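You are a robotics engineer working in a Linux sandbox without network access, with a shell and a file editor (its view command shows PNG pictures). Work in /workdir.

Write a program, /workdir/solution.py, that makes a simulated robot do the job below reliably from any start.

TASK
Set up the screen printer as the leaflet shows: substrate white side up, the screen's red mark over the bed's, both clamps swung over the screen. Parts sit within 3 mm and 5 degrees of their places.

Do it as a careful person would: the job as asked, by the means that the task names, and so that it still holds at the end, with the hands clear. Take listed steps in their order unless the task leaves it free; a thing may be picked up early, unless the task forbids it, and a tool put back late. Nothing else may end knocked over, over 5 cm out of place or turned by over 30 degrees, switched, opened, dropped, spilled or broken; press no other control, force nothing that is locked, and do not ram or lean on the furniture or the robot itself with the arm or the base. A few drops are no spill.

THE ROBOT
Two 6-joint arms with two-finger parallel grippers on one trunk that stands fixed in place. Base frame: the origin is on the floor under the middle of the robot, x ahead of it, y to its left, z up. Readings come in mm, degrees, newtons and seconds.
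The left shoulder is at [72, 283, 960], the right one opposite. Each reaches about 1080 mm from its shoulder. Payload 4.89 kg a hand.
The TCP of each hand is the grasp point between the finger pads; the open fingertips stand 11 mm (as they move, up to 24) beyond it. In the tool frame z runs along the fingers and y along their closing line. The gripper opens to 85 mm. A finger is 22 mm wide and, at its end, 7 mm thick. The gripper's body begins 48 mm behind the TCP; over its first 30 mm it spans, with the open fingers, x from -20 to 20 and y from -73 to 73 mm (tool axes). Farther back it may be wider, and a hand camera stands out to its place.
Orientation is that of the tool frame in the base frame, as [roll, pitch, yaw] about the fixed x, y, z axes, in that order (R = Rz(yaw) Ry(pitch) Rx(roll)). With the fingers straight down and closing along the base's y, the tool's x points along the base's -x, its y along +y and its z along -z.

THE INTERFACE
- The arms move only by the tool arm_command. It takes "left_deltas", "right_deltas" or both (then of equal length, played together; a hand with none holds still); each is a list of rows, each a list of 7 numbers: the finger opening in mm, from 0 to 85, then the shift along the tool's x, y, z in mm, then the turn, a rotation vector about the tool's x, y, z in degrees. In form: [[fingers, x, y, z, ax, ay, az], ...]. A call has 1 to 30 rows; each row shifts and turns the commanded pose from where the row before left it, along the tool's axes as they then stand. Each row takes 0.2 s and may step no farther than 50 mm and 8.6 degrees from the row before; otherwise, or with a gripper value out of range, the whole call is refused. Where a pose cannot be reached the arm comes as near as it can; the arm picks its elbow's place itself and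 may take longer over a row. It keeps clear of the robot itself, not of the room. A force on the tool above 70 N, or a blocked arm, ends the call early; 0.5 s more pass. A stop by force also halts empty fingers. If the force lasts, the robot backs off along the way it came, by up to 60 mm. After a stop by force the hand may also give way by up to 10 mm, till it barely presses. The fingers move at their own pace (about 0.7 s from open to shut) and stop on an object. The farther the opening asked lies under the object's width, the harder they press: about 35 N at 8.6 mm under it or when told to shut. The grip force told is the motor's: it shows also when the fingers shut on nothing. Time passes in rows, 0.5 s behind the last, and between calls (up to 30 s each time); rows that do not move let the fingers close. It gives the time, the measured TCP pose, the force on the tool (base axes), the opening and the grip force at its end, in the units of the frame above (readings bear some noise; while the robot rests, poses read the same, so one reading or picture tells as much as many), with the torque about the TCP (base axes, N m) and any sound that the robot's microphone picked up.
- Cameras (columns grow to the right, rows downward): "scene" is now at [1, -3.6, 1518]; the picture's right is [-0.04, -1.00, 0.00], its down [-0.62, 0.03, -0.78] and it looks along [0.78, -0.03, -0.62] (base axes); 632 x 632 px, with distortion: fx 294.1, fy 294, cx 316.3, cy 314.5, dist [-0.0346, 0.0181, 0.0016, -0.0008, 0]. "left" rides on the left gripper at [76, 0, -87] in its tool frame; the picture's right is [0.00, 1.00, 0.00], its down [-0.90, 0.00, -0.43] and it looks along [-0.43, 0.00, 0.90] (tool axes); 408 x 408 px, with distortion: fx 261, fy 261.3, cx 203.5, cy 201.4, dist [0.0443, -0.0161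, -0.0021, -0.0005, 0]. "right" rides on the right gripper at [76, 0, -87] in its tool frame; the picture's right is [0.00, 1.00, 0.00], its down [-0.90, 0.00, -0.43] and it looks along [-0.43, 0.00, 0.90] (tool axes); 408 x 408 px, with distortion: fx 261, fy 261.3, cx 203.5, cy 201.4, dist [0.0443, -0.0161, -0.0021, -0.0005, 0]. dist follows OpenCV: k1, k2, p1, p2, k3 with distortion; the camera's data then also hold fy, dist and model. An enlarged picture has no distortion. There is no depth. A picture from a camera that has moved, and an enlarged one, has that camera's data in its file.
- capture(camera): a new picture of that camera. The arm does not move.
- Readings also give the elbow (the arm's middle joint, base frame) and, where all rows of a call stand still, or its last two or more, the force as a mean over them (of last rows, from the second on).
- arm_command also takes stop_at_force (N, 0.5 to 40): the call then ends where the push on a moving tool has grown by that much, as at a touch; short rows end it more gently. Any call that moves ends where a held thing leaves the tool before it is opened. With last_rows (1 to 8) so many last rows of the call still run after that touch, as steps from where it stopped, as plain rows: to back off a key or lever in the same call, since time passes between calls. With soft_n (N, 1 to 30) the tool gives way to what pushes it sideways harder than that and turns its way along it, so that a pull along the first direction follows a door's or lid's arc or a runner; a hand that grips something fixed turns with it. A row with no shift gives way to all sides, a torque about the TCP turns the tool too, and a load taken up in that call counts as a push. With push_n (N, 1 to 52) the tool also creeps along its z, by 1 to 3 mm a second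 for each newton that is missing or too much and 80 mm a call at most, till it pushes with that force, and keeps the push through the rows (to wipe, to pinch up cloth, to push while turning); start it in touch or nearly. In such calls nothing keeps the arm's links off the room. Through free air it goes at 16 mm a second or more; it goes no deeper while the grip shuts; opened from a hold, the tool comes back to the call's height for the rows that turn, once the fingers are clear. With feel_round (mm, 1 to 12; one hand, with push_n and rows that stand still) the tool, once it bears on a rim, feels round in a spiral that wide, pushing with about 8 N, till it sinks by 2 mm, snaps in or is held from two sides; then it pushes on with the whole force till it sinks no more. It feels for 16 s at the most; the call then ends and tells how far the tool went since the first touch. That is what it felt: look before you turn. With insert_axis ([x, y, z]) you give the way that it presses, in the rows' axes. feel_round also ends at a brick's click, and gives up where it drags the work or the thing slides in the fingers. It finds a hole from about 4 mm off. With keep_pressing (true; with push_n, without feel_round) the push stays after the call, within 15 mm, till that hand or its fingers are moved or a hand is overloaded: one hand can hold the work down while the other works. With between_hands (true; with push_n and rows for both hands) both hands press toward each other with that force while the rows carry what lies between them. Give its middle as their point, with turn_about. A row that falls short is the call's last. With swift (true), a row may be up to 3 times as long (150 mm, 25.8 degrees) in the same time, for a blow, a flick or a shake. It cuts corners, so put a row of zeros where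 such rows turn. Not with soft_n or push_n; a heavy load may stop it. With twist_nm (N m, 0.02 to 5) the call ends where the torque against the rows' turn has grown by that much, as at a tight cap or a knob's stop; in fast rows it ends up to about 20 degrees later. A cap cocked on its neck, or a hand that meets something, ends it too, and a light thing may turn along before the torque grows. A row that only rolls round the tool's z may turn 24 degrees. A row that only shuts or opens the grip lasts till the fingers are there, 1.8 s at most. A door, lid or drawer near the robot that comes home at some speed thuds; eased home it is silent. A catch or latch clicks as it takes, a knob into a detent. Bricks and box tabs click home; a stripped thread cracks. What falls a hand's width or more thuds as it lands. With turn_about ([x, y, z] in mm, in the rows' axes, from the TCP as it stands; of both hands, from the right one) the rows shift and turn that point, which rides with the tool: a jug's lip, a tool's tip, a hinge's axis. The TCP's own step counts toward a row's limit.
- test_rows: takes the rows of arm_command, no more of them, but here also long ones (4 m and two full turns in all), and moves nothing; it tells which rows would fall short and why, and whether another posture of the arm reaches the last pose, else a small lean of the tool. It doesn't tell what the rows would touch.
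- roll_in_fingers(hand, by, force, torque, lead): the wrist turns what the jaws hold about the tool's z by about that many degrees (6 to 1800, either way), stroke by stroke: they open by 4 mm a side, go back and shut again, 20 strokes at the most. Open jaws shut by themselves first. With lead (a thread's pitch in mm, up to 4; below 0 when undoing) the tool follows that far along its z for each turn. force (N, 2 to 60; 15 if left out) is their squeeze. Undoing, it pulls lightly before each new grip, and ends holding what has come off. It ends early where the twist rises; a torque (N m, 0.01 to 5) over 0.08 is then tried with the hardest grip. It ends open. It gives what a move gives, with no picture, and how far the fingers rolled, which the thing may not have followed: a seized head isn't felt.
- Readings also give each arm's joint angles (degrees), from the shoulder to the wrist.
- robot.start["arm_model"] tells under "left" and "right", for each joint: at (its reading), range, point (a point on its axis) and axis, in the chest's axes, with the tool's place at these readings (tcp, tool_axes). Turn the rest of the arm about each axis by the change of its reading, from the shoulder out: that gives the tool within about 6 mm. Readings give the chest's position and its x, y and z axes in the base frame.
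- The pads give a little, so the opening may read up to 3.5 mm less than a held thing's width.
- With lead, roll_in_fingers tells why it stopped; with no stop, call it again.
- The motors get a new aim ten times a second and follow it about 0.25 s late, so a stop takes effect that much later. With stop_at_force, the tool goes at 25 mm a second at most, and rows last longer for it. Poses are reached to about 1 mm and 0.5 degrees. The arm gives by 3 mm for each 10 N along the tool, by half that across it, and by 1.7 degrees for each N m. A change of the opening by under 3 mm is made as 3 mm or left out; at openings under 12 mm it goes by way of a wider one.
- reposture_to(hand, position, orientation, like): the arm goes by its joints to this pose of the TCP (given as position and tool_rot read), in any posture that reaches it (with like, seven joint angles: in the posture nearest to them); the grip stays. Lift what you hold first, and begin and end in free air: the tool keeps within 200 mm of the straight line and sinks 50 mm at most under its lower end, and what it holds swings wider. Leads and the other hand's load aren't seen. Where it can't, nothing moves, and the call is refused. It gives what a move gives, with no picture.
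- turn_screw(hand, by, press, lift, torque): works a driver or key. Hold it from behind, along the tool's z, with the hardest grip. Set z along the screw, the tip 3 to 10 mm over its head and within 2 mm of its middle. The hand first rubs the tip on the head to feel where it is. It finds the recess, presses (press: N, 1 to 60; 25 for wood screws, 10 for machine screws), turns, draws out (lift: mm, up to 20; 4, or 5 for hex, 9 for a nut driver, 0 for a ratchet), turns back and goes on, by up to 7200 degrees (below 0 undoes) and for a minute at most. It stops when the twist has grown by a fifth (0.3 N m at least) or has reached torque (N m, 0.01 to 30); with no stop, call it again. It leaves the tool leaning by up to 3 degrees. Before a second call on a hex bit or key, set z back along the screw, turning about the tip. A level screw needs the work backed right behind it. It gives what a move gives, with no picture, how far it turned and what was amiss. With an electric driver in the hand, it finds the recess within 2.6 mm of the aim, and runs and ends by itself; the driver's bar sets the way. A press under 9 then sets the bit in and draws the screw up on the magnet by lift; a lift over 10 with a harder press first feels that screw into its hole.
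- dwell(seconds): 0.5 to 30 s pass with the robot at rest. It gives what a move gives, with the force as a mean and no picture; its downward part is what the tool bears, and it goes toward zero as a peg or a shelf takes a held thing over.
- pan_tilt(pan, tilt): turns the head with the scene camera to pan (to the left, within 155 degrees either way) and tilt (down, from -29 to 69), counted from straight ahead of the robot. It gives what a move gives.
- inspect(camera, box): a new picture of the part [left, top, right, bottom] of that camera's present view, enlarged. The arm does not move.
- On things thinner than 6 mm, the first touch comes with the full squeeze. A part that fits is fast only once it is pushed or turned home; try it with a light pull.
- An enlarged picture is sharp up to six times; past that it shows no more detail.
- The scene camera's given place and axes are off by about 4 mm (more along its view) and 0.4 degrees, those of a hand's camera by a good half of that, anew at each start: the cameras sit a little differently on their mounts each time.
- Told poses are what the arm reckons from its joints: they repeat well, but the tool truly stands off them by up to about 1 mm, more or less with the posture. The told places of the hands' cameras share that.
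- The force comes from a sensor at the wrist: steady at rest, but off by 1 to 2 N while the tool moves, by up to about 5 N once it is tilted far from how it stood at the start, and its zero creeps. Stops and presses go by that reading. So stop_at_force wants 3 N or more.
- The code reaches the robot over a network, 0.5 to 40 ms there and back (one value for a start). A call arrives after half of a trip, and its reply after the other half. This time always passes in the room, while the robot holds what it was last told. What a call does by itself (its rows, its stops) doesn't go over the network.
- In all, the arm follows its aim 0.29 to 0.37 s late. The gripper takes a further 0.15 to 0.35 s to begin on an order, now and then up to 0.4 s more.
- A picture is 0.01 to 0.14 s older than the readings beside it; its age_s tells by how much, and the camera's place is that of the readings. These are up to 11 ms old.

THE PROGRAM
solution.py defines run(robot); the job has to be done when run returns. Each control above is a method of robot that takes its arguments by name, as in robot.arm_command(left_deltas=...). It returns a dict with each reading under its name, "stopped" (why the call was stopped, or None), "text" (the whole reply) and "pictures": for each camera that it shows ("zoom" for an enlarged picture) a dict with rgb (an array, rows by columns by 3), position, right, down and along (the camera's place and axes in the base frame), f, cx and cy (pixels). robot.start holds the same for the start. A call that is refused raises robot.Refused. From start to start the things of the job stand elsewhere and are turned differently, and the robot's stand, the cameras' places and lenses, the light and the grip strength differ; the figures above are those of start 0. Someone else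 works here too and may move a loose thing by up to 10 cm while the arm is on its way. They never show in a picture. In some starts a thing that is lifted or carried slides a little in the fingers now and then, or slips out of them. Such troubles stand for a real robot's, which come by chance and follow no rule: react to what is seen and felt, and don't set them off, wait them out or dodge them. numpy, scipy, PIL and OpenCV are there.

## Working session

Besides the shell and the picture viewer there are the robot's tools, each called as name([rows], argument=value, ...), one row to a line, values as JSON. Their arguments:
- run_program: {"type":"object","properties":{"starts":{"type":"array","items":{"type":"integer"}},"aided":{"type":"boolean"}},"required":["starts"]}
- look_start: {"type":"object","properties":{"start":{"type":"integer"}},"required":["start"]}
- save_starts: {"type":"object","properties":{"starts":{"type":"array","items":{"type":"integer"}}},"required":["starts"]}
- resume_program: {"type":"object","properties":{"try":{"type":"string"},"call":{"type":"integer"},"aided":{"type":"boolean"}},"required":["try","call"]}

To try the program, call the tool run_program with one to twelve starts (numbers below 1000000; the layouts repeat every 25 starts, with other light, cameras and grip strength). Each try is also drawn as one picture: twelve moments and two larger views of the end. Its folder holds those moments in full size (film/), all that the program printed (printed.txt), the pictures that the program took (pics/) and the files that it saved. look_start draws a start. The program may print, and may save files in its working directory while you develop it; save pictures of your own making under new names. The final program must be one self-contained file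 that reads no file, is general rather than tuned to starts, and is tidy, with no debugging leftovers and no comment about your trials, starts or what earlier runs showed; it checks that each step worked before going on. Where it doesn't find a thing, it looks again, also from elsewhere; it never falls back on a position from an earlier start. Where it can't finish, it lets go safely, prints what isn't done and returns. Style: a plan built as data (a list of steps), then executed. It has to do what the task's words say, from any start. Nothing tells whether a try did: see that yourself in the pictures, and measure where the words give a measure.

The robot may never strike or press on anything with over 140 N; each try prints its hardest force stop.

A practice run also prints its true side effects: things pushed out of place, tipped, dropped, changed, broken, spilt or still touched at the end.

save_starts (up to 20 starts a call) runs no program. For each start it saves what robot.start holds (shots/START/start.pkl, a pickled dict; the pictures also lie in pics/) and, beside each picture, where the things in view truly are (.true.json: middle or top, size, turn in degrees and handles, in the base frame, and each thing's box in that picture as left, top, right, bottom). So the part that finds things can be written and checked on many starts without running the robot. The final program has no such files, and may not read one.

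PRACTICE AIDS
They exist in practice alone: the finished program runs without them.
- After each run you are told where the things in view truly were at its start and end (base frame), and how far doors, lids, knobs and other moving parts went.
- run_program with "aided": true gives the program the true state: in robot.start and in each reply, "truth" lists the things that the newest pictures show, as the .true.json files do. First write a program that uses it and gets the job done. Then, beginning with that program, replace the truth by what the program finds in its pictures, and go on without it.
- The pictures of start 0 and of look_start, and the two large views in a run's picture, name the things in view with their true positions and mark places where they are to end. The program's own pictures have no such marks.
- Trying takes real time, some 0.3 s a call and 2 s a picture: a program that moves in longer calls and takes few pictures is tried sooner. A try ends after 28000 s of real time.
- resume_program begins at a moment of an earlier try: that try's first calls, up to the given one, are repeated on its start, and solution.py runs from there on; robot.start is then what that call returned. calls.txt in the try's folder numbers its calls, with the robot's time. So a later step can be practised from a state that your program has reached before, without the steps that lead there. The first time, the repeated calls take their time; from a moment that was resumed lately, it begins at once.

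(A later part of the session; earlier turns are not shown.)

```bash
cd /workdir && cat dev/src/10_geometry.py dev/src/20_models.py
```

```text
"""Sets up the screen printer as its leaflet shows.

The job is a list of steps (PLAN). Things are found by matching their edges in
the pictures; a part is measured once more in the fingers, lowered by feel, and
looked at in its place before the next step begins. Units: mm, degrees, newtons.
"""
from dataclasses import dataclass, field
from functools import lru_cache

import cv2
import numpy as np
from scipy.spatial.transform import Rotation


# ---------------------------------------------------------------- geometry

def frame(position=(0, 0, 0), yaw=0.0, lean=0.0):
    """A 4x4 pose: turned about z, then its x axis raised by `lean`."""
    c, s = np.cos(np.radians(yaw)), np.sin(np.radians(yaw))
    a, b = np.cos(np.radians(lean)), np.sin(np.radians(lean))
    return np.array([[c * a, -s, -c * b, position[0]],
                     [s * a, c, -s * b, position[1]],
                     [b, 0, a, position[2]],
                     [0, 0, 0, 1.0]])


def nudge(change):
    """The pose made of a shift change[:3] and a rotation vector change[3:]."""
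    pose = frame(change[:3])
    pose[:3, :3] = cv2.Rodrigues(np.radians(np.array(change[3:6], float)))[0]
    return pose


def change_of(pose):
    """The inverse of `nudge`."""
    return np.r_[pose[:3, 3], Rotation.from_matrix(pose[:3, :3]).as_rotvec(degrees=True)]


def inverse(pose):
    return np.linalg.inv(pose)


def apply(pose, points):
    return np.asarray(points, float) @ pose[:3, :3].T + pose[:3, 3]


def raised(pose, height):
    return frame((0, 0, height)) @ pose


def heading(pose):
    return np.degrees(np.arctan2(-pose[0, 1], pose[1, 1]))


def slant(pose):
    return np.degrees(np.arccos(np.clip(pose[2, 2], -1, 1)))


def apart(a, b):
    """Horizontal distance between two poses."""
    return np.linalg.norm(a[:2, 3] - b[:2, 3])


def wrap(angle, period=360.0):
    return (angle + period / 2) % period - period / 2


def unit(vectors):
    return vectors / (np.linalg.norm(vectors, axis=-1, keepdims=True) + 1e-9)


def block(length, width, bottom, top, at=(0, 0), corner=0.0):
    """An upright solid: centre, half sizes and corner radius."""
    return [*at, (bottom + top) / 2, length / 2, width / 2, (top - bottom) / 2, corner]


def post(radius, bottom, top, at=(0, 0)):
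    return block(2 * radius, 2 * radius, bottom, top, at, radius)


def distance(points, bodies):
    """Signed distance of points to the nearest of the bodies, each (pose, solids)."""
    points = np.asarray(points, float)
    nearest = np.full(points.shape[:-1], 1e3)
    for pose, solids in bodies:
        x, y, z = np.moveaxis((points - pose[:3, 3]) @ pose[:3, :3], -1, 0)
        for cx, cy, cz, hx, hy, hz, corner in solids:
            dx, dy = abs(x - cx) - hx + corner, abs(y - cy) - hy + corner
            side = np.hypot(dx.clip(0), dy.clip(0)) + np.maximum(dx, dy).clip(max=0) - corner
            top = abs(z - cz) - hz
            gap = np.hypot(side.clip(0), top.clip(0)) + np.maximum(side, top).clip(max=0)
            nearest = np.minimum(nearest, gap)
    return nearest


def skin(solids):
    """Points spread over the surfaces of solids."""
    points = []
    for solid in solids:
        centre, half, corner = np.array(solid[:3]), np.array(solid[3:6]), solid[6]
        spacing = np.clip(half.max() / 2.5, 5.5, 16)
        axes = [np.linspace(-h, h, int(np.ceil(2 * h / spacing)) + 1) for h in half]
        grid = np.stack(np.meshgrid(*axes), -1).reshape(-1, 3)
        grid = grid[np.isclose(abs(grid), half).any(1)]
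        if corner:
            grid[:, :2] /= (np.linalg.norm(grid[:, :2], axis=1, keepdims=True) / corner).clip(1)
        points.append(grid + centre)
    return np.vstack(points)


# ------------------------------------------------------ what the things are

# How the inside of an edge differs from its outside, as weights on log R, G, B.
ANY, LIGHT, DARK = (0, 0, 0), (.5, .5, .5), (-.5, -.5, -.5)
RED, GREEN, BLUE, WARM = (1, -1, 0), (-1, 1, 0), (-1, 0, 1), (1, 0, -1)


@dataclass
class Edge:
    """A level outline: points, outward normals, and the tone inside it."""
    points: np.ndarray
    normals: np.ndarray
    tone: tuple


def outline(flat, normals, z, tone, places):
    points = np.vstack([np.c_[flat + place, np.full(len(flat), z)] for place in places])
    normals = np.tile(np.c_[normals, np.zeros(len(flat))], (len(places), 1))
    return Edge(points, normals, tone)


def rectangle(length, width, z, tone, places=((0, 0),), spacing=3.0):
    flat, normals = [], []
    for normal, reach, side in (((1, 0), length, width), ((0, 1), width, length)):
        span = max(side / 2 - 1.5, 0)
        for along in np.linspace(-span, span, max(int(side / spacing), 7)):
            for outward in (np.array(normal), -np.array(normal)):
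                flat.append(outward * reach / 2 + along * np.array(normal[::-1]))
                normals.append(outward)
    return outline(np.array(flat), np.array(normals), z, tone, places)


def circle(radius, z, tone, places=((0, 0),), count=24):
    angles = np.linspace(0, 2 * np.pi, count, endpoint=False)
    normals = np.c_[np.cos(angles), np.sin(angles)]
    return outline(normals * radius, normals, z, tone, places)


@dataclass
class Paint:
    """Points inside a coloured part, and how strong its tone is at the least."""
    points: np.ndarray
    tone: tuple
    least: float


@dataclass(frozen=True)
class Hold:
    """A way to pinch a thing: fingers at `at`, closing across the `yaws`."""
    width: float
    low: float                  # height of the fingertips
    top: float                  # the pads bear up to this height
    yaws: tuple
    at: tuple = (0, 0)
    cost: float = 0.0


@dataclass(eq=False)
class Model:
    """A thing's shape, from the middle of its underside."""
    name: str
    solids: list
    edges: list
    symmetry: float = 360.0     # 0: round
    holds: list = field(default_factory=list)
    marks: list = None          # the sharpest edges, if they differ from `edges`
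    paint: Paint = None

    def __post_init__(self):
        self.marks = self.marks or self.edges
        self.skin = skin(self.solids)
        self.radius = np.linalg.norm(self.skin[:, :2], axis=1).max()
        self.height = self.skin[:, 2].max()


AROUND, ALONG, ACROSS = tuple(range(0, 360, 15)), (0, 180), (90, 270)
PINS = ((54, 62), (54, -62), (-54, 62), (-54, -62))
PIVOTS = {'left': (0, 92), 'right': (0, -92)}
SLOT, RING = (94, 20), (88, -92)
NEST_HOLES = [(x, y) for x in (-12, 0, 12) for y in (-12, 0, 12)]
BED_THICKNESS = 16.0            # the bed's frame lies in its top, at the nest's middle

BED = Model(
    'printer bed',
    [block(188, 236, -BED_THICKNESS, 0, (19, 0)), block(20, 86, 0, 6, SLOT), post(21, 0, 6, RING)]
    + [post(3, 0, 35, pin) for pin in PINS] + [post(8, 0, 37, pivot) for pivot in PIVOTS.values()],
    [rectangle(187, 236, 0, GREEN, [(19.5, 0)], 8), rectangle(8, 40, 0, RED, [(-69, 0)]),
     rectangle(57.5, 81.5, 2, ANY, spacing=6), rectangle(17.5, 83.5, 6, ANY, [SLOT], 6),
     circle(20, 6, ANY, [RING])],
    marks=[circle(2, 35, LIGHT, PINS, 16), circle(3.9, 0, ANY, count=16),
           rectangle(8.4, 40, 0, RED, [(-69, 0)], 2),
           circle(4.4, 0, ANY, [(-63, 108), (-63, -108)], 12)])
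LEAFLET = Model(
    'leaflet',
    [block(200, 450, 15 * step, 15 * step + 15, (100 + 5.4 * step, 0)) for step in range(18)],
    [outline(np.c_[np.zeros(70), np.linspace(-208, 208, 70)], np.tile((-1, 0), (70, 1)), 0,
             (0, .5, 1), [(-1, 0)])])
SHUT_FINGERS = Model(
    'shut fingers',
    [block(22, 11.5, -24, 12)],
    [outline(np.array([(-11, -5.75), (-11, 5.75)]), [(0, -1), (0, 1)], z, ANY, [(0, 0)])
     for z in range(-22, 10, 2)])
CLAMP = Model(
    'swing clamp',
    [block(46, 14, 37, 43, (-11, 0)), block(40, 8, 43, 61, (-8, 0))],
    [rectangle(39, 7.5, 60.3, ANY, [(-8, 0)], 2)],
    holds=[Hold(8, 47, 61, ALONG, (-8, 0))])
NEST = Model(
    'vacuum nest',
    [block(78, 54, 0, 10)] + [block(48, 2.5, 10, 13, (0, y)) for y in (-22.75, 22.75)]
    + [block(2.5, 48, 10, 13, (x, 0)) for x in (-22.75, 22.75)],
    [rectangle(77, 53, 10, LIGHT), rectangle(43, 43, 10, LIGHT), rectangle(48, 48, 10, DARK),
     circle(1.15, 10, DARK, NEST_HOLES, 8)],
    180, [Hold(54, 4, 10, ALONG), Hold(78, 4, 10, ACROSS, cost=6)],
    [rectangle(77, 53, 10, ANY), circle(1.15, 10, DARK, NEST_HOLES, 8)])
SUBSTRATE = Model(
    'substrate',
    [block(42, 42, 0, 10)],
    [rectangle(38, 38, 10.5, LIGHT, spacing=2), rectangle(41.5, 41.5, 9.5, ANY)],
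    90, [Hold(42, 4, 10, ALONG + ACROSS)],
    [rectangle(38, 38, 10.5, LIGHT, spacing=1.5)])
SPACER = Model(
    'spacer',
    [post(8, 0, 22)],
    [circle(7.55, 22, LIGHT, count=36), circle(3.75, 22, DARK)],
    0, [Hold(16, 8, 22, AROUND)],
    paint=Paint(np.vstack([circle(5.7, z, ANY, count=12).points for z in (5, 12, 19)]), WARM, 0.6))
SCREEN = Model(
    'screen',
    [block(16, 140, 0, 14, (x, 0)) for x in (-54, 54)]
    + [block(92, 16, 0, 14, (0, y)) for y in (-62, 62)] + [block(92, 108, 0, 1)],
    [rectangle(123.4, 139.2, 14, ANY, spacing=8), rectangle(92, 108, 14, ANY, spacing=8),
     rectangle(12, 40, 14, RED, [(-54, 0)]), rectangle(72, 80, 1.3, BLUE, spacing=5)],
    360, [Hold(16, 4, 14, ACROSS, (x, 0)) for x in (-54, 54)]
    + [Hold(16, 4, 14, ALONG, (0, y), 3) for y in (-62, 62)],
    [rectangle(123.4, 139.2, 14, ANY, spacing=6), rectangle(92, 108, 14, ANY, spacing=6),
     rectangle(12, 40, 14, RED, [(-54, 0)]), rectangle(72, 80, 1.3, BLUE),
     circle(3.75, 14, DARK, PINS, 16)])
SQUEEGEE = Model(
    'squeegee',
    [block(80, 14, 0, 20), block(72, 6, 20, 32)],
    [rectangle(72, 6, 32, ANY), rectangle(72, 6, 20, WARM), rectangle(79, 13.5, 20, LIGHT)],
    180, [Hold(14, 8, 20, ALONG), Hold(80, 8, 20, ACROSS, cost=10)],
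    paint=Paint(np.array([(x, 0, z) for x in range(-33, 34, 6) for z in (22, 26, 30)]), RED, 0.27))
POT = Model(
    'paste pot',
    [post(18, 0, 27), post(19, 27, 37)],
    [circle(18.5, 36.7, ANY, count=48)],
    0, [Hold(38, 20, 37, AROUND)],
    paint=Paint(np.vstack([circle(14, z, ANY, count=12).points for z in (28, 33)]), BLUE, 0.35))
```

```bash
cd /workdir && cat dev/src/30_vision.py
```

```text
# ------------------------------------------------------------------ vision

def camera_pose(picture):
    pose = frame(picture['position'])
    axes = np.array([picture['right'], picture['down'], picture['along']]).T
    pose[:3, :3] = Rotation.from_matrix(axes).as_matrix()
    return pose


class View:
    """An undistorted picture and the pose of its camera (x right, y down, z along)."""

    def __init__(self, picture, correction):
        self.told = camera_pose(picture)
        self.pose = self.told @ correction
        self.f, self.centre = picture['f'], np.array([picture['cx'], picture['cy']])
        self.rgb = cv2.GaussianBlur(picture['rgb'].astype(np.float32), (0, 0), 0.7)
        self.size = len(self.rgb)
        self.gripper = []

    def local(self, points):
        return (points - self.pose[:3, 3]) @ self.pose[:3, :3]

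    def pixels(self, local):
        return local[..., :2] / local[..., 2:].clip(1) * self.f + self.centre

    def project(self, points):
        return self.pixels(self.local(points))

    def shows(self, pixels, margin=3):
        return ((pixels > margin) & (pixels < self.size - 1 - margin)).all(-1)

    def sample(self, pixels):
        return cv2.remap(self.rgb, pixels.astype(np.float32), None, cv2.INTER_LINEAR,
                         borderMode=cv2.BORDER_REPLICATE)

    def in_sight(self, points, bodies):
        """Which points lie in the picture, hidden neither by bodies nor by the gripper."""
        steps = np.r_[1.5:12:1.5, 12:70:3, 70:220:5]
        rays = points[:, None] + unit(self.pose[:3, 3] - points)[:, None] * steps[:, None]
        ahead = self.local(rays)[..., 2] > 30
        hidden = (distance(rays, bodies) < -0.4) | (distance(rays, self.gripper) < 1.5)
        return self.shows(self.project(points)) & ~(hidden & ahead).any(1)


def zoom(robot, camera, lens, pose, point, radius, correction):
    """Takes an enlarged picture of a ball round a point, with a camera that stands at pose."""
    local, size = apply(inverse(pose), point), len(lens['rgb'])
    half = np.clip(lens['f'] * radius * np.linalg.norm(local) / local[2] ** 2, size / 12, size / 2)
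    middle = (local[:2] / local[2] * lens['f'] + (lens['cx'], lens['cy'])).clip(half, size - half)
    box = [int(edge) for edge in (*(middle - half), *(middle + half))]
    return View(robot.inspect(camera=camera, box=box)['pictures']['zoom'], correction)


def edge_fields(view, grid, z, tone, cell):
    """Two maps of edge direction in the level plane at z, with contrast evened out."""
    pixels = view.project(np.dstack([grid, np.full(grid.shape[:2], z)]))
    logs = cv2.GaussianBlur(np.log(view.sample(pixels) + 12), (0, 0), 0.7)
    gx, gy = np.gradient(logs, axis=(0, 1))
    if tone == ANY:
        xx, yy, xy = (gx * gx).mean(2), (gy * gy).mean(2), (gx * gy).mean(2)
        fields = np.dstack([xx - yy, 2 * xy]) / (xx + yy + 0.035 ** 2)[..., None]
    else:
        fields = -np.dstack([gx @ tone, gy @ tone])
        fields /= np.sqrt((fields ** 2).sum(2, keepdims=True) + 0.05 ** 2)
    fields = (fields * view.shows(pixels)[..., None]).astype(np.float32)
    return cv2.GaussianBlur(fields, (0, 0), 0.4 * cell)[::cell, ::cell]


def propose(view, model, centre, extent, count, yaws=None):
    """The likeliest upright poses of a model within `extent` (x, y) of `centre`."""
    cell = int(np.clip(round(model.radius / 25), 1, 4))
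    rim = int(model.radius / cell) + 2
    xs, ys = (centre[i] + np.arange(-e, e + 1.0)
              for i, e in enumerate((np.ceil(np.array(extent) / cell) + rim) * cell))
    grid = np.stack(np.meshgrid(xs, ys, indexing='ij'), -1)
    fields = [edge_fields(view, grid, centre[2] + edge.points[0, 2], edge.tone, cell)
              for edge in model.edges]
    if yaws is None:
        yaws = np.arange(0, model.symmetry or 1, 4.0)
    scores = np.zeros((len(yaws),) + fields[0].shape[:2], np.float32)
    for score, yaw in zip(scores, yaws):
        turn = frame(yaw=yaw)
        for edge, maps in zip(model.edges, fields):
            i, j = (np.round(apply(turn, edge.points)[:, :2] / cell).astype(int) + rim).T
            nx, ny = apply(turn, edge.normals)[:, :2].T
            weights = (nx * nx - ny * ny, 2 * nx * ny) if edge.tone == ANY else (nx, ny)
            for k in range(2):
                kernel = np.zeros((2 * rim + 1, 2 * rim + 1), np.float32)
                np.add.at(kernel, (i, j), weights[k])
                score += cv2.filter2D(maps[..., k], -1, kernel)
    scores = scores[:, rim:-rim, rim:-rim]
    best, turned = scores.max(0), scores.argmax(0)
    spots = grid[::cell, ::cell][rim:-rim, rim:-rim]
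    poses = []
    for _ in range(count):
        peak = np.unravel_index(best.argmax(), best.shape)
        if best[peak] <= 0:
            break
        poses.append(frame((*spots[peak], centre[2]), yaws[turned[peak]]))
        best[np.linalg.norm(spots - spots[peak], axis=2) < max(8, model.radius / 4)] = 0
    return poses


class Matcher:
    """Finds the visible edges of a model in a view, near where a pose puts them."""

    def __init__(self, view, model, edges, pose, bodies=()):
        points = np.vstack([edge.points for edge in edges])
        normals = np.vstack([edge.normals for edge in edges])
        tones = np.vstack([np.tile(edge.tone, (len(edge.points), 1)) for edge in edges])
        seen = view.in_sight(apply(pose, points), [(pose, model.solids), *bodies])
        self.view, self.share = view, seen.mean()
        self.points, self.normals, self.tones = points[seen], normals[seen], tones[seen]

    def match(self, pose, reach):
        """Looks for each edge point up to `reach` mm to either side."""
        view, world = self.view, apply(pose, self.points)
        pixels = view.project(world)
        ahead = apply(pose, self.points + 0.1 * np.cross([0, 0, 1], self.normals))
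        along = unit(view.project(ahead) - pixels)
        across = along[:, ::-1] * [1, -1]
        outward = view.project(apply(pose, self.points + 0.1 * self.normals)) - pixels
        across *= np.where((outward * across).sum(1) < 0, -1, 1)[:, None]
        self.scale = view.f / view.local(world)[:, 2].clip(20)
        slopes = np.linspace(-1, 1, 33)
        offsets = slopes * (reach * self.scale[:, None] + 1)
        line = pixels[:, None] + offsets[..., None] * across[:, None]
        inner, outer = (sum(view.sample(line + (side * across + k * along)[:, None])
                            for k in (-1, 0, 1)) / 3 for side in (-0.9, 0.9))
        contrast = np.log(inner + 12) - np.log(outer + 12)
        fitting = (contrast * self.tones[:, None]).sum(2) >= 0.015 * self.tones.any(1)[:, None]
        strength = np.linalg.norm(inner - outer, axis=2)
        peak = np.zeros_like(fitting)
        peak[:, 1:-1] = (strength[:, 1:-1] >= strength[:, :-2]) & (strength[:, 1:-1] > strength[:, 2:])
        merit = strength * (1 - 0.5 * slopes ** 2) * (peak & fitting)
        rows, best = np.arange(len(pixels)), merit.argmax(1)
        self.found = (merit[rows, best] > 6) & (np.linalg.norm(contrast[rows, best], axis=1) > 0.09)
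        self.target, self.across = line[rows, best], across

    def misses(self, pose, camera=None):
        """How far (mm) the edges found lie from the model's."""
        camera = self.view.pose if camera is None else camera
        pixels = self.view.pixels(apply(inverse(camera) @ pose, self.points))
        return (((pixels - self.target) * self.across).sum(1) / self.scale)[self.found]

    def quality(self, pose):
        """The share of the visible edge points that the picture bears out."""
        allowed = (0.25 + 0.5 / self.scale)[self.found]
        return (abs(self.misses(pose)) < allowed).sum() / len(self.points)


def solve(misses, x, spread, noise):
    """Robust least squares; `spread` tells how far each unknown may lie from zero."""
    spread = np.asarray(spread, float)
    free = np.flatnonzero(spread)
    x = x.copy()
    for _ in range(3):
        now = misses(x)
        slope = np.array([(misses(x + 0.01 * np.eye(len(x))[i]) - now) / 0.01 for i in free])
        weights = 1 / (1 + (now / noise) ** 2) / (3 * noise) ** 2
        normal = (slope * weights) @ slope.T + np.diag(spread[free] ** -2)
        x[free] -= np.linalg.solve(normal, (slope * weights) @ now + x[free] / spread[free] ** 2)
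    return x


def fit(view, model, edges, pose, spread, reaches, bodies=(), axes=None):
    """Moves a pose, along its own or the given axes, onto the edges. Gives pose and quality."""
    matcher = Matcher(view, model, edges, pose, bodies)
    if matcher.share < 0.2:
        return pose, 0.0
    axes = pose if axes is None else axes
    rest, x = inverse(axes) @ pose, np.zeros(6)
    for reach in reaches:
        matcher.match(axes @ nudge(x) @ rest, reach)
        x = solve(lambda y: matcher.misses(axes @ nudge(y) @ rest), x, spread, reach / 4)
    pose = axes @ nudge(x) @ rest
    return pose, matcher.quality(pose) * min(1.0, matcher.share / 0.35)


def painted(view, model, pose):
    """Whether the picture shows the model's colour where the pose puts it."""
    if model.paint is None:
        return True
    colours = view.sample(view.project(apply(pose, model.paint.points))[None])[0]
    return np.percentile(np.log(colours + 12) @ model.paint.tone, 75) > model.paint.least


def refit(view, model, pose, bodies=(), loose=0.0):
    """Fits a thing that stands upright near pose; its height may be `loose` mm off."""
    spread = (20, 20, loose, loose / 3, loose / 3, 20 if model.symmetry else 0)
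    pose, quality = fit(view, model, model.edges, pose, spread, (3.0, 1.5, 1.0), bodies)
    return pose, quality * painted(view, model, pose)


def detect(view, model, centre, extent, count=4, bodies=(), yaws=None, loose=0.0):
    """Upright poses of a model in a view with their qualities, the best first."""
    found = [refit(view, model, pose, bodies, loose)
             for pose in propose(view, model, centre, extent, count, yaws)]
    return sorted(found, key=lambda sighting: -sighting[1])


def best_of(sightings):
    return max(sightings, key=lambda sighting: sighting[1], default=(None, 0.0))
```

```bash
cd /workdir && cat dev/src/40_arm.py dev/src/50_bench.py
```

```text
# ---------------------------------------------------------------- the arms

# A hand's frame lies at the TCP, with z up along the gripper and x away from its camera.
TOOL_AXES = np.diag([-1.0, 1.0, -1.0, 1.0])
HAND_CAMERA = frame((-76, 0, 87), 90) @ nudge((0, 0, 0, 154.5, 0, 0))
HAND_SOLIDS = [block(44, 150, 46, 100), post(42, 95, 242), post(62, 180, 300),
               block(42, 42, 78, 120, (-84, 0)), block(30, 44, 90, 142, (48, 0))]
UPPER_ARM, FOREARM, WRIST_LINK, WRIST_OFFSET, WRIST_TO_TCP = 425, 392, 100, 134, 242
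WIDE_OPEN, ROWS_PER_CALL = 85.0, 30
MOTOR_STEP = np.array([1, 1, 1, 0.5, 0.5, 0.5])


class Trouble(Exception):
    """Something did not go as planned."""


def tool_pose(position, angles):
    pose = frame(position)
    pose[:3, :3] = Rotation.from_euler('xyz', angles, degrees=True).as_matrix()
    return pose


def tip_length(opening):
    return np.interp(opening, (16, 28, 42, 55, 70, 85), (24.4, 23.8, 22.2, 20, 16.4, 11))


def fingers(opening):
    tip = -tip_length(opening)
    return [block(length, width, tip + bottom, tip + top, (0, side * (opening / 2 + middle)))
            for length, width, bottom, top, middle in
            ((22, 7, 0, 10, 3.5), (22, 13, 10, 38, 6.5), (40, 32, 38, 62, 14))
            for side in (-1, 1)]


@lru_cache(maxsize=None)
def gripper_skin(opening):
    return skin(fingers(opening) + HAND_SOLIDS)


class Arm:
    """One arm with its gripper and camera. All poses are those of the hand's frame."""

    def __init__(self, robot, side):
        self.robot, self.side, self.sign = robot, side, 1 if side == 'left' else -1
        self.reading = robot.start
        self.base = self.reading['chest position'] + np.dot(
            self.reading['arm_model'][side]['point'][0], self.reading['chest axes'])
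        self.rest = frame(self.base + (340, 100 * self.sign, 120))
        self.opening = WIDE_OPEN    # as last asked for
        self.correction = frame()   # from the camera's told pose to its true one
        self.to_tool = TOOL_AXES    # from the fingers' true middle to the told tool
        self.bed = None             # the bed, as this arm's own readings place it

    def read(self, name):
        return self.reading[f'{self.side}_{name}']

    @property
    def pose(self):
        return tool_pose(self.read('position'), self.read('tool_rot')) @ inverse(self.to_tool)

    def posture(self, pose):
        """The elbow's bend (0 if out of reach), the wrist's roll and the arm's bearing."""
        wrist = apply(pose, (0, 0, WRIST_TO_TCP)) - self.base
        bearing = np.arctan2(wrist[1], wrist[0]) + self.sign * np.arcsin(
            min(1.0, WRIST_OFFSET / np.hypot(*wrist[:2])))
        out = np.array([np.cos(bearing), np.sin(bearing), 0])
        link = unit(pose[2, 2] * out - [0, 0, pose[:3, 2] @ out])
        joint = wrist - WRIST_LINK * link
        cosine = ((joint @ out) ** 2 + joint[2] ** 2 - UPPER_ARM ** 2 - FOREARM ** 2) / (
            2 * UPPER_ARM * FOREARM)
        roll = np.arctan2(-link @ pose[:3, 1], link @ pose[:3, 0])
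        return np.degrees([np.arccos(np.clip(cosine, -1, 1)), roll, bearing])

    def strain(self, pose):
        """How awkward a pose is for the arm; infinite if it cannot well be reached."""
        bend, roll, _ = self.posture(pose)
        if not 22 < bend < 150 or abs(roll) > 167:
            return np.inf
        return max(0, 45 - bend) * 0.4 + abs(roll) * 0.01

    def path(self, start, goal, step=30.0, turn=7.0):
        """Poses on the straight way to goal, rolling the way that the wrist allows."""
        ends = []
        for pose in (start, goal):
            middle = self.posture(pose)[1:].sum()
            yaw = middle + wrap(heading(pose) - middle)
            ends.append(np.r_[pose[:3, 3], change_of(frame(yaw=-yaw) @ pose)[3:], yaw])
        change = ends[1] - ends[0]
        count = max(np.linalg.norm(change[:3]) / step,
                    (np.linalg.norm(change[3:6]) + abs(change[6])) / turn)
        return [frame(x[:3], x[6]) @ nudge((0, 0, 0, *x[3:6]))
                for x in np.linspace(*ends, int(count) + 2)[1:]]

    def play(self, rows, **options):
        """Plays rows of shift and turn; tells whether they ended at an awaited touch."""
        rows = [[float(value) for value in (self.opening, *row)] for row in rows]
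        for first in range(0, len(rows), ROWS_PER_CALL):
            self.reading = self.robot.arm_command(
                **{f'{self.side}_deltas': rows[first:first + ROWS_PER_CALL]}, **options)
            stopped = self.reading['stopped']
            if stopped and ('as was asked' in stopped or 'feel_round' in options):
                return True
            if stopped:
                raise Trouble(stopped)
        return False

    def follow(self, poses, **options):
        tools = [pose @ self.to_tool for pose in (self.pose, *poses, poses[-1])]
        return self.play([change_of(inverse(a) @ b) for a, b in zip(tools, tools[1:])], **options)

    def move(self, goal, step=30.0, **options):
        """Goes to the pose nearest to goal that lies whole motor steps from the present one."""
        here, tool = np.r_[self.read('position'), self.read('tool_rot')], goal @ self.to_tool
        angles = Rotation.from_matrix(tool[:3, :3]).as_euler('xyz', degrees=True)
        change = np.r_[tool[:3, 3] - here[:3], wrap(angles - here[3:])]
        there = here + np.round(change / MOTOR_STEP) * MOTOR_STEP
        goal = tool_pose(there[:3], there[3:]) @ inverse(self.to_tool)
        return self.follow(self.path(self.pose, goal, step), **options)

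    def feel(self, goal, force=5.0):
        """Moves slowly to goal; tells whether it touched something first."""
        return self.move(goal, 1.5, stop_at_force=force)

    def settle(self, goal):
        """Comes down onto goal in short steps, each taking up what the last one missed."""
        for height in (4, 2, 0):
            if self.move(raised(goal, height), 3.0, stop_at_force=8.0):
                return

    def feel_round(self, width):
        """Lets the held thing search for its hole, pressing straight down."""
        down = -(self.pose @ self.to_tool)[2, :3]
        self.play([np.zeros(6)] * 2, push_n=8.0, feel_round=width, insert_axis=down.tolist())

    def set_fingers(self, opening):
        self.opening = float(np.clip(opening, 0, WIDE_OPEN))
        self.play([np.zeros(6)] * 2)

    def look(self, point, radius):
        """An enlarged picture from the hand's camera of what lies round a point."""
        lens = self.robot.start['pictures'][self.side]
        view = zoom(self.robot, self.side, lens, self.pose @ HAND_CAMERA, point, radius,
                    self.correction)
        view.gripper = [(self.pose, fingers(round(self.read('opening'))))]
        return view

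    def find_fingers(self):
        """Measures how far the shut fingers stand to the side of the told tool."""
        view = self.look(apply(self.pose, (0, 0, -8)), 25)
        view.gripper = []
        pose, quality = fit(view, SHUT_FINGERS, SHUT_FINGERS.edges, self.pose,
                            (0, 5, 0, 0, 0, 0), (3, 1.5, 0.7))
        if quality > 0.5:
            self.to_tool = inverse(pose) @ self.pose @ self.to_tool


# --------------------------------------------------------------- the bench

WORK_HEIGHT = 750               # where the search for the bed begins
HEAD_TURNS = ((0, 42), (18, 42), (-18, 42), (0, 33), (0, 52))
HOVER = 105                     # a hand travels this far above where it grips
SURE = 0.6                      # from this quality on, a fit counts as a sighting
PARTS = {NEST: 1, SUBSTRATE: 1, SPACER: 4, SCREEN: 1, SQUEEGEE: 1, POT: 1}


@dataclass(eq=False)
class Thing:
    model: Model
    pose: np.ndarray


def bodies(things):
    return [(thing.pose, thing.model.solids) for thing in things]


def clearance(points, things, enough=12.0):
    """The gap between points and things, leaving out what lies wholly below the points."""
    gap, floor = enough, points[:, 2].min()
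    for thing in things:
        local = apply(inverse(thing.pose), points)
        near = (np.linalg.norm(local[:, :2], axis=1) < thing.model.radius + enough) & (
            local[:, 2] < thing.model.height + enough)
        if near.any():
            solids = [s for s in thing.model.solids if slant(thing.pose) > 3
                      or thing.pose[2, 3] + s[2] + s[5] > floor]
            gap = min(gap, distance(points[near], [(thing.pose, solids)]).min())
    return gap


class Bench:
    """What is known of the table top, and how the arms get about over it."""

    def __init__(self, robot):
        self.robot = robot
        self.arms = [Arm(robot, side) for side in ('left', 'right')]
        self.lens, self.correction = None, frame()      # of the head's camera
        self.bed, self.clamps, self.fixed, self.loose = None, {}, [], []

    def others(self, thing=None):
        return [other for other in self.fixed + self.loose if other is not thing]

    # Getting about

    def passable(self, arm, stations, load):
        points = np.vstack([gripper_skin(round(arm.opening)), *load])
        way = [pose for a, b in zip(stations, stations[1:]) for pose in arm.path(a, b, 15, 6)]
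        return all(arm.posture(pose)[0] > 15 and clearance(apply(pose, points), self.others()) > 4
                   for pose in way)

    def travel(self, arm, goal, load=()):
        """Moves by the first clear way; `load` holds the skin of a carried thing."""
        for other in self.arms:
            if other is not arm:
                self.park(other)
        start = arm.pose
        top = max(start[2, 3], goal[2, 3])
        first, last = (frame((*-80 * unit(pose[:2, 3] - arm.base[:2]), top - pose[2, 3])) @ pose
                       for pose in (start, goal))
        for vias in ([], [first], [last], [first, last]):
            stations = [start, *vias, goal]
            if self.passable(arm, stations, load):
                arm.follow([pose for a, b in zip(stations, stations[1:])
                            for pose in arm.path(a, b, 25 if load else 40)])
                return
        raise Trouble('there is no clear way for the arm')

    def park(self, arm):
        if apart(arm.pose, arm.rest) > 20:
            clear = frame((*-60 * unit(arm.pose[:2, 3] - arm.base[:2]), 60)) @ arm.pose
            arm.follow(arm.path(arm.pose, clear, 40) + arm.path(clear, arm.rest, 45))

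    def vantage(self, arm, point, roll, height):
        """A pose from which the hand points at a spot, as upright as its reach allows."""
        bearing = np.degrees(np.arctan2(*(point - arm.base)[1::-1]))
        for lean in range(0, 50, 5):
            pose = frame(point, bearing, lean) @ frame((0, 0, height), roll)
            if arm.strain(pose) < 6 and clearance(
                    apply(pose, gripper_skin(WIDE_OPEN)), self.others()) > 8:
                return pose
        return None

    # Finding the printer

    def head_view(self, point, radius):
        return zoom(self.robot, 'scene', self.lens, camera_pose(self.lens), point, radius,
                    self.correction)

    def find_printer(self):
        """Finds the bed and the leaflet, and sets all three cameras true against the bed."""
        for arm in self.arms:
            self.park(arm)
        view, seen = self.find_bed()
        self.stand_printer(view, seen)
        for arm in self.arms:
            self.calibrate(arm)
        bed = self.arms[0].bed @ nudge(change_of(inverse(self.arms[0].bed) @ self.arms[1].bed) / 2)
        view.pose = bed @ inverse(seen) @ view.told
        self.correction = inverse(view.told) @ view.pose
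        self.stand_printer(view, bed)

    def find_bed(self):
        for pan, tilt in HEAD_TURNS:
            self.robot.pan_tilt(pan=pan, tilt=tilt)
            self.lens = self.robot.capture(camera='scene')['pictures']['scene']
            eye, along = self.lens['position'], self.lens['along']
            middle = eye + along * (WORK_HEIGHT - eye[2]) / along[2]
            view = self.head_view(middle, 440)
            for rise in (0, 25, -25):
                for pose, quality in detect(view, BED, middle + (0, 0, rise), (200, 250), 2,
                                            yaws=np.arange(-32, 33, 4.0), loose=10):
                    if quality > 0.42:
                        upright = frame(pose[:3, 3], heading(pose))
                        return view, refit(view, BED, upright)[0]
        raise Trouble('the printer bed was not found')

    def stand_printer(self, view, bed):
        self.bed = bed
        self.clamps = {side: Thing(CLAMP, bed @ frame((*pivot, 0))) for side, pivot in PIVOTS.items()}
        self.fixed = [Thing(BED, bed), *self.clamps.values()]
        behind = apply(bed, (250, 0, -BED_THICKNESS))
        sightings = detect(view, LEAFLET, behind, (125, 250), 3, yaws=np.arange(-30, 31, 1.0))
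        self.fixed += [Thing(LEAFLET, pose @ frame((-7, 0, 0)))
                       for pose, quality in sightings[:1] if quality > 0.4]

    def calibrate(self, arm):
        """Finds the hand camera's true seat and the bed together, from three sides and a touch."""
        matchers, middle = [], self.bed[:3, 3]
        for roll in (0, 90, -90, 45, -45, 135, -135):
            stand = self.vantage(arm, middle, roll, 125)
            if stand is None or len(matchers) == 3:
                continue
            self.travel(arm, stand)
            view, clamps = arm.look(middle, 140), bodies(self.clamps.values())
            fits = [fit(view, BED, BED.marks, pose, (4, 4, 4, 1, 1, 1), (3, 2, 1, 0.6), clamps)
                    for rise in range(-24, 25, 8)
                    for pose, _ in detect(view, BED, middle + (0, 0, rise), (35, 35), 1, clamps,
                                          [heading(self.bed)], loose=4)]
            pose, quality = best_of(fits)
            if quality > SURE:
                matchers.append(Matcher(view, BED, BED.marks, pose, clamps))
                matchers[-1].match(pose, 0.6)
        if len(matchers) < 3:
            raise Trouble(f'the {arm.side} hand camera did not find the bed')

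        def adjust(bed, height_spread):
            def misses(x):
                return np.concatenate([m.misses(bed @ nudge(x[6:]), m.view.told @ nudge(x[:6]))
                                       for m in matchers])
            x, spread = np.zeros(12), (3, 3, 3, .5, .5, .5, 20, 20, height_spread, .1, .1, 3)
            for noise in (3, 1, 0.3, 0.15, 0.15):
                x = solve(misses, x, spread, noise)
            arm.correction, arm.bed = nudge(x[:6]), bed @ nudge(x[6:])

        adjust(self.bed, 20)
        adjust(raised(arm.bed, self.touch_bed(arm)), 0.15)

    def touch_bed(self, arm):
        """Touches the bed's front with shut fingers; gives how much higher it is than thought."""
        spot = apply(arm.bed, (-52, 0, 0))
        stand = self.vantage(arm, spot, 0, 90)
        arm.opening = 0.0
        self.travel(arm, stand)
        tips = skin(fingers(0))
        down = frame(spot - apply(stand, tips)[apply(stand, tips)[:, 2].argmin()] * (0, 0, 1)
                     - apply(stand, (0, 0, -24)) * (1, 1, 0)) @ stand
        arm.move(raised(down, 70))
        arm.find_fingers()
        arm.move(raised(down, 10))
        if not arm.feel(raised(down, -8), 4.0):
            raise Trouble('the bed was not felt where it was seen')
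        error = apply(arm.pose, tips)[:, 2].min() - spot[2]
        arm.move(raised(down, HOVER))
        arm.opening = WIDE_OPEN
        return error

    # Finding the parts

    def missing(self, model):
        return PARTS[model] - sum(thing.model is model for thing in self.others())

    def admit(self, model, pose):
        """Takes a sighting for a loose part, if it stands in a place where one could."""
        x, y, _ = apply(inverse(self.bed), pose[:3, 3])
        inside = apply(pose, model.skin * (0.7, 0.7, 1))
        if self.missing(model) and abs(x) < 330 and abs(y) < 420 and clearance(
                inside, self.others()) > 0:
            self.loose.append(Thing(model, pose))

    def survey(self):
        """Finds the loose parts with the head's camera, the arms out of its way."""
        for arm in self.arms:
            self.park(arm)
        middles = [apply(self.bed, (10, y, -BED_THICKNESS)) for y in (165, -165)]
        views = [self.head_view(middle, 240) for middle in middles]
        known, self.loose = self.loose, []
        for thing in known:
            pose, quality = best_of(refit(view, thing.model, thing.pose, bodies(self.fixed))
                                    for view in views)
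            if quality > SURE:
                self.admit(thing.model, pose)
        found = [(quality, model, pose) for model in PARTS if self.missing(model)
                 for view, middle in zip(views, middles)
                 for pose, quality in detect(view, model, middle, (280, 210), 4 * PARTS[model] + 4)]
        for quality, model, pose in sorted(found, key=lambda sighting: -sighting[0]):
            if quality > SURE:
                self.admit(model, pose)
```

```bash
cd /workdir && cat dev/src/60_planner.py dev/src/70_handling.py dev/src/80_job.py
```

```text
# ------------------------------------------------------- choosing the grip

LEANS = (0, 8, -8, 15, -15, 22, -22, 29, -29, 36, -36)
LEAN_COST = 0.25


@dataclass
class Carry:
    """One arm takes a thing by a hold and brings it to a goal."""
    cost: float
    arm: Arm
    thing: Thing
    hold: Hold
    grasp: np.ndarray           # the hand, in the thing's frame
    goal: np.ndarray


def open_width(hold):
    return min(hold.width + 14, WIDE_OPEN)


@lru_cache(maxsize=None)
def grasp_pose(hold, yaw, lean):
    """The hand in the thing's frame: tips at their height, pads centred on the hold."""
    pad = apply(frame(lean=lean), [(x, 0, z - tip_length(hold.width))
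                                   for x in range(-11, 12, 2) for z in range(38)])
    lift = hold.low - pad[:, 2].min()
    middle = pad[pad[:, 2] + lift <= hold.top, 0].mean()
    return frame((*hold.at, 0), yaw) @ frame((-middle, 0, lift), lean=lean)


def site_cost(arm, hand, hold, things):
    """How awkward and how cramped it is to grip or let go at a pose; infinite if too much."""
    strain = max(arm.strain(hand), arm.strain(raised(hand, HOVER)))
    if strain == np.inf:
        return strain
    points = np.vstack([gripper_skin(open_width(hold)), skin(fingers(hold.width)[:2])])
    gap = clearance(apply(hand, points), things)
    return strain + 0.12 * (12 - gap) ** 2 if gap > 2 else np.inf


def plan_carry(bench, thing, goal, midway=None):
    """The easiest way for one arm to bring a thing to goal, or None."""
    things, symmetry, best = bench.others(thing), thing.model.symmetry or 15, None
    for lean in LEANS:
        if best and best.cost <= LEAN_COST * abs(lean):
            break
        for arm in bench.arms:
            for hold in thing.model.holds:
                starts, ends = ({yaw: site_cost(arm, pose @ grasp_pose(hold, yaw, lean), hold, things)
                                 for yaw in hold.yaws} for pose in (thing.pose, goal))
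                for yaw in hold.yaws:
                    grasp = grasp_pose(hold, yaw, lean)
                    for turn in np.arange(0, 360, symmetry):
                        cost = (hold.cost + LEAN_COST * abs(lean) + starts[yaw]
                                + ends[(yaw + turn) % 360])
                        if cost < (best.cost if best else np.inf) and (
                                midway is None or swings(arm, thing.pose, midway, goal, grasp)):
                            best = Carry(cost, arm, thing, hold, grasp, goal @ frame(yaw=turn))
    return best


def swings(arm, start, midway, goal, grasp):
    """Whether the wrist can follow a thing that turns from start to goal."""
    rolls = [arm.posture(pose @ grasp)[1] for pose in (start, midway, goal)]
    return arm.strain(midway @ grasp) < np.inf and abs(np.diff(rolls)).max() < 90


# ---------------------------------------------------------- handling things

SQUEEZE = 9.0                   # the fingers are told to shut this much under a thing's width


def sight(bench, arm, thing):
    """Looks at a thing with the hand's camera and sets its pose by what that shows."""
    model, others = thing.model, bodies(bench.others(thing))
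    view = arm.look(apply(thing.pose, (0, 0, model.height / 2)), model.radius + 22)
    yaws = heading(thing.pose) + (np.arange(-12, 13, 3.0) if model.symmetry else np.zeros(1))
    sightings = detect(view, model, thing.pose[:3, 3], (14, 14), 3, others, yaws)
    for pose, _ in sightings[:1]:
        spread = (2, 2, 0.5, 0.3, 0.3, 2 if model.symmetry else 0)
        pose, quality = fit(view, model, model.marks, pose, spread, (1.5, 0.8, 0.5), others)
        if quality > 0.5:
            thing.pose = pose
            return
    raise Trouble(f'the {model.name} is not where it was')


def take_hold(bench, carry):
    """Comes down on a thing, looking twice on the way, and shuts the fingers on it."""
    arm, thing, width = carry.arm, carry.thing, carry.hold.width
    arm.opening = open_width(carry.hold)
    bench.travel(arm, raised(thing.pose @ carry.grasp, HOVER))
    sight(bench, arm, thing)
    above = thing.model.height - carry.hold.low + 12
    arm.move(raised(thing.pose @ carry.grasp, above))
    sight(bench, arm, thing)
    hand = thing.pose @ carry.grasp
    if site_cost(arm, hand, carry.hold, bench.others(thing)) == np.inf:
        raise Trouble(f'the fingers have no room at the {thing.model.name}')
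    arm.move(raised(hand, above - 6))
    if arm.move(raised(hand, 2), 3.0, stop_at_force=5.0) or arm.feel(hand):
        raise Trouble(f'the fingers met something at the {thing.model.name}')
    arm.set_fingers(width - SQUEEZE)
    if not -4.5 < arm.read('opening') - width < 2:
        raise Trouble(f'the fingers did not close on the {thing.model.name}')


def measure_grip(bench, carry, held):
    """Where the thing lies in the hand now, starting from where it lay."""
    arm, model = carry.arm, carry.thing.model
    view = arm.look(apply(arm.pose @ held, (0, 0, model.height / 2)), model.radius + 12)
    spread = (2, 1, 0.5, 1, 2, 1)
    pose, quality = fit(view, model, model.marks, arm.pose @ held, spread, (2, 1, 0.6, 0.5),
                        axes=arm.pose)
    if quality < 0.5:
        raise Trouble(f'the {model.name} is not seen in the fingers')
    return inverse(arm.pose) @ pose


def let_go(carry):
    arm = carry.arm
    arm.set_fingers(open_width(carry.hold))
    arm.move(raised(arm.pose, 25), 6.0)
    arm.move(raised(arm.pose, HOVER - 25))


def seat(bench, carry, held, depth):
    """Lowers the held thing by feel into a place `depth` deep."""
    arm = carry.arm
    for attempt in range(4):
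        held = measure_grip(bench, carry, held)
        hand = carry.goal @ inverse(held)
        arm.settle(raised(hand, depth + 2))
        arm.feel(raised(hand, -2))
        if arm.pose[2, 3] - hand[2, 3] > 1.8:
            arm.feel_round(2.5 + attempt)
        if arm.pose[2, 3] - hand[2, 3] <= 1.8:
            return
        arm.move(raised(hand, depth + 12), 5.0)
    raise Trouble(f'the {carry.thing.model.name} does not go in')


def transfer(bench, carry, depth):
    arm, thing = carry.arm, carry.thing
    take_hold(bench, carry)
    held = measure_grip(bench, carry, inverse(arm.pose) @ thing.pose)
    bench.loose.remove(thing)
    arm.move(raised(arm.pose, HOVER), 15.0)
    hand = carry.goal @ inverse(held)
    bench.travel(arm, raised(hand, HOVER), [apply(held, thing.model.skin)])
    arm.move(raised(hand, depth + 12), 15.0)
    seat(bench, carry, held, depth)
    let_go(carry)
    thing.pose = carry.goal
    bench.loose.append(thing)


# ----------------------------------------------------------------- the job

@dataclass
class Put:
    """Puts a part in its place on the bed, lowering it `depth` into or onto what holds it."""
    what: str
    model: Model
    place: np.ndarray
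    depth: float

    def attempt(self, bench):
        bench.survey()
        parts = [thing for thing in bench.loose if thing.model is self.model]
        carries = [plan_carry(bench, part, bench.bed @ self.place) for part in parts]
        carry = min(filter(None, carries), key=lambda option: option.cost, default=None)
        if carry is None:
            raise Trouble(f'no {self.model.name} is within reach')
        arm, thing = carry.arm, carry.thing
        carry.goal = arm.bed @ inverse(bench.bed) @ carry.goal
        transfer(bench, carry, self.depth)
        sight(bench, arm, thing)
        error = inverse(carry.goal) @ thing.pose
        if np.linalg.norm(error[:3, 3]) > 2 or abs(heading(error)) > 3:
            raise Trouble(f'the {self.model.name} does not sit right')
        bench.loose.remove(thing)
        bench.fixed.append(Thing(self.model, bench.bed @ self.place))


@dataclass
class Swing:
    """Turns a clamp about its pivot to an angle."""
    what: str
    side: str
    angle: float

    def attempt(self, bench):
        clamp = bench.clamps[self.side]
        goal = bench.bed @ frame((*PIVOTS[self.side], 0), self.angle)
        turn = wrap(heading(goal) - heading(clamp.pose))
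        carry = plan_carry(bench, clamp, goal, clamp.pose @ frame(yaw=turn / 2))
        if carry is None:
            raise Trouble('the clamp is out of reach')
        arm = carry.arm
        take_hold(bench, carry)
        pivot = arm.bed @ frame((*PIVOTS[self.side], 0))
        turn = wrap(heading(goal) - heading(clamp.pose))
        start = arm.pose
        arm.follow([pivot @ frame(yaw=yaw) @ inverse(pivot) @ start
                    for yaw in np.linspace(0, turn, 2 + int(abs(turn) / 3.5))[1:]])
        let_go(carry)
        clamp.pose = pivot @ frame(yaw=self.angle)
        sight(bench, arm, clamp)
        if abs(wrap(heading(goal) - heading(clamp.pose))) > 3:
            raise Trouble('the clamp is not all the way over')


PLAN = [
    Put("nest in the bed's frame", NEST, frame(yaw=90), depth=3),
    Put('substrate in the nest', SUBSTRATE, frame((0, 0, 10)), depth=3),
    *(Put(f'spacer on pin {number}', SPACER, frame((*pin, 0)), depth=35)
      for number, pin in enumerate(PINS, 1)),
    Put('screen on the pins', SCREEN, frame((0, 0, 22)), depth=13),
    Swing('left clamp over the screen', 'left', 90),
    Swing('right clamp over the screen', 'right', -90),
    Put('squeegee in its slot', SQUEEGEE, frame((*SLOT, 0), 90), depth=6),
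    Put('paste pot in its ring', POT, frame((*RING, 0)), depth=6),
]
ATTEMPTS = 3


def withdraw(bench):
    for arm in bench.arms:
        if apart(arm.pose, arm.rest) > 20:
            arm.set_fingers(arm.read('opening') + 12)
            arm.move(raised(arm.pose, max(0, bench.bed[2, 3] + 130 - arm.pose[2, 3])), 15)
            bench.park(arm)


def run(robot):
    bench = Bench(robot)
    bench.find_printer()
    for step in PLAN:
        for _ in range(ATTEMPTS):
            try:
                step.attempt(bench)
                print('done:', step.what)
                break
            except Trouble as trouble:
                print(f'{step.what}: {trouble}')
                withdraw(bench)
        else:
            break
    withdraw(bench)
```

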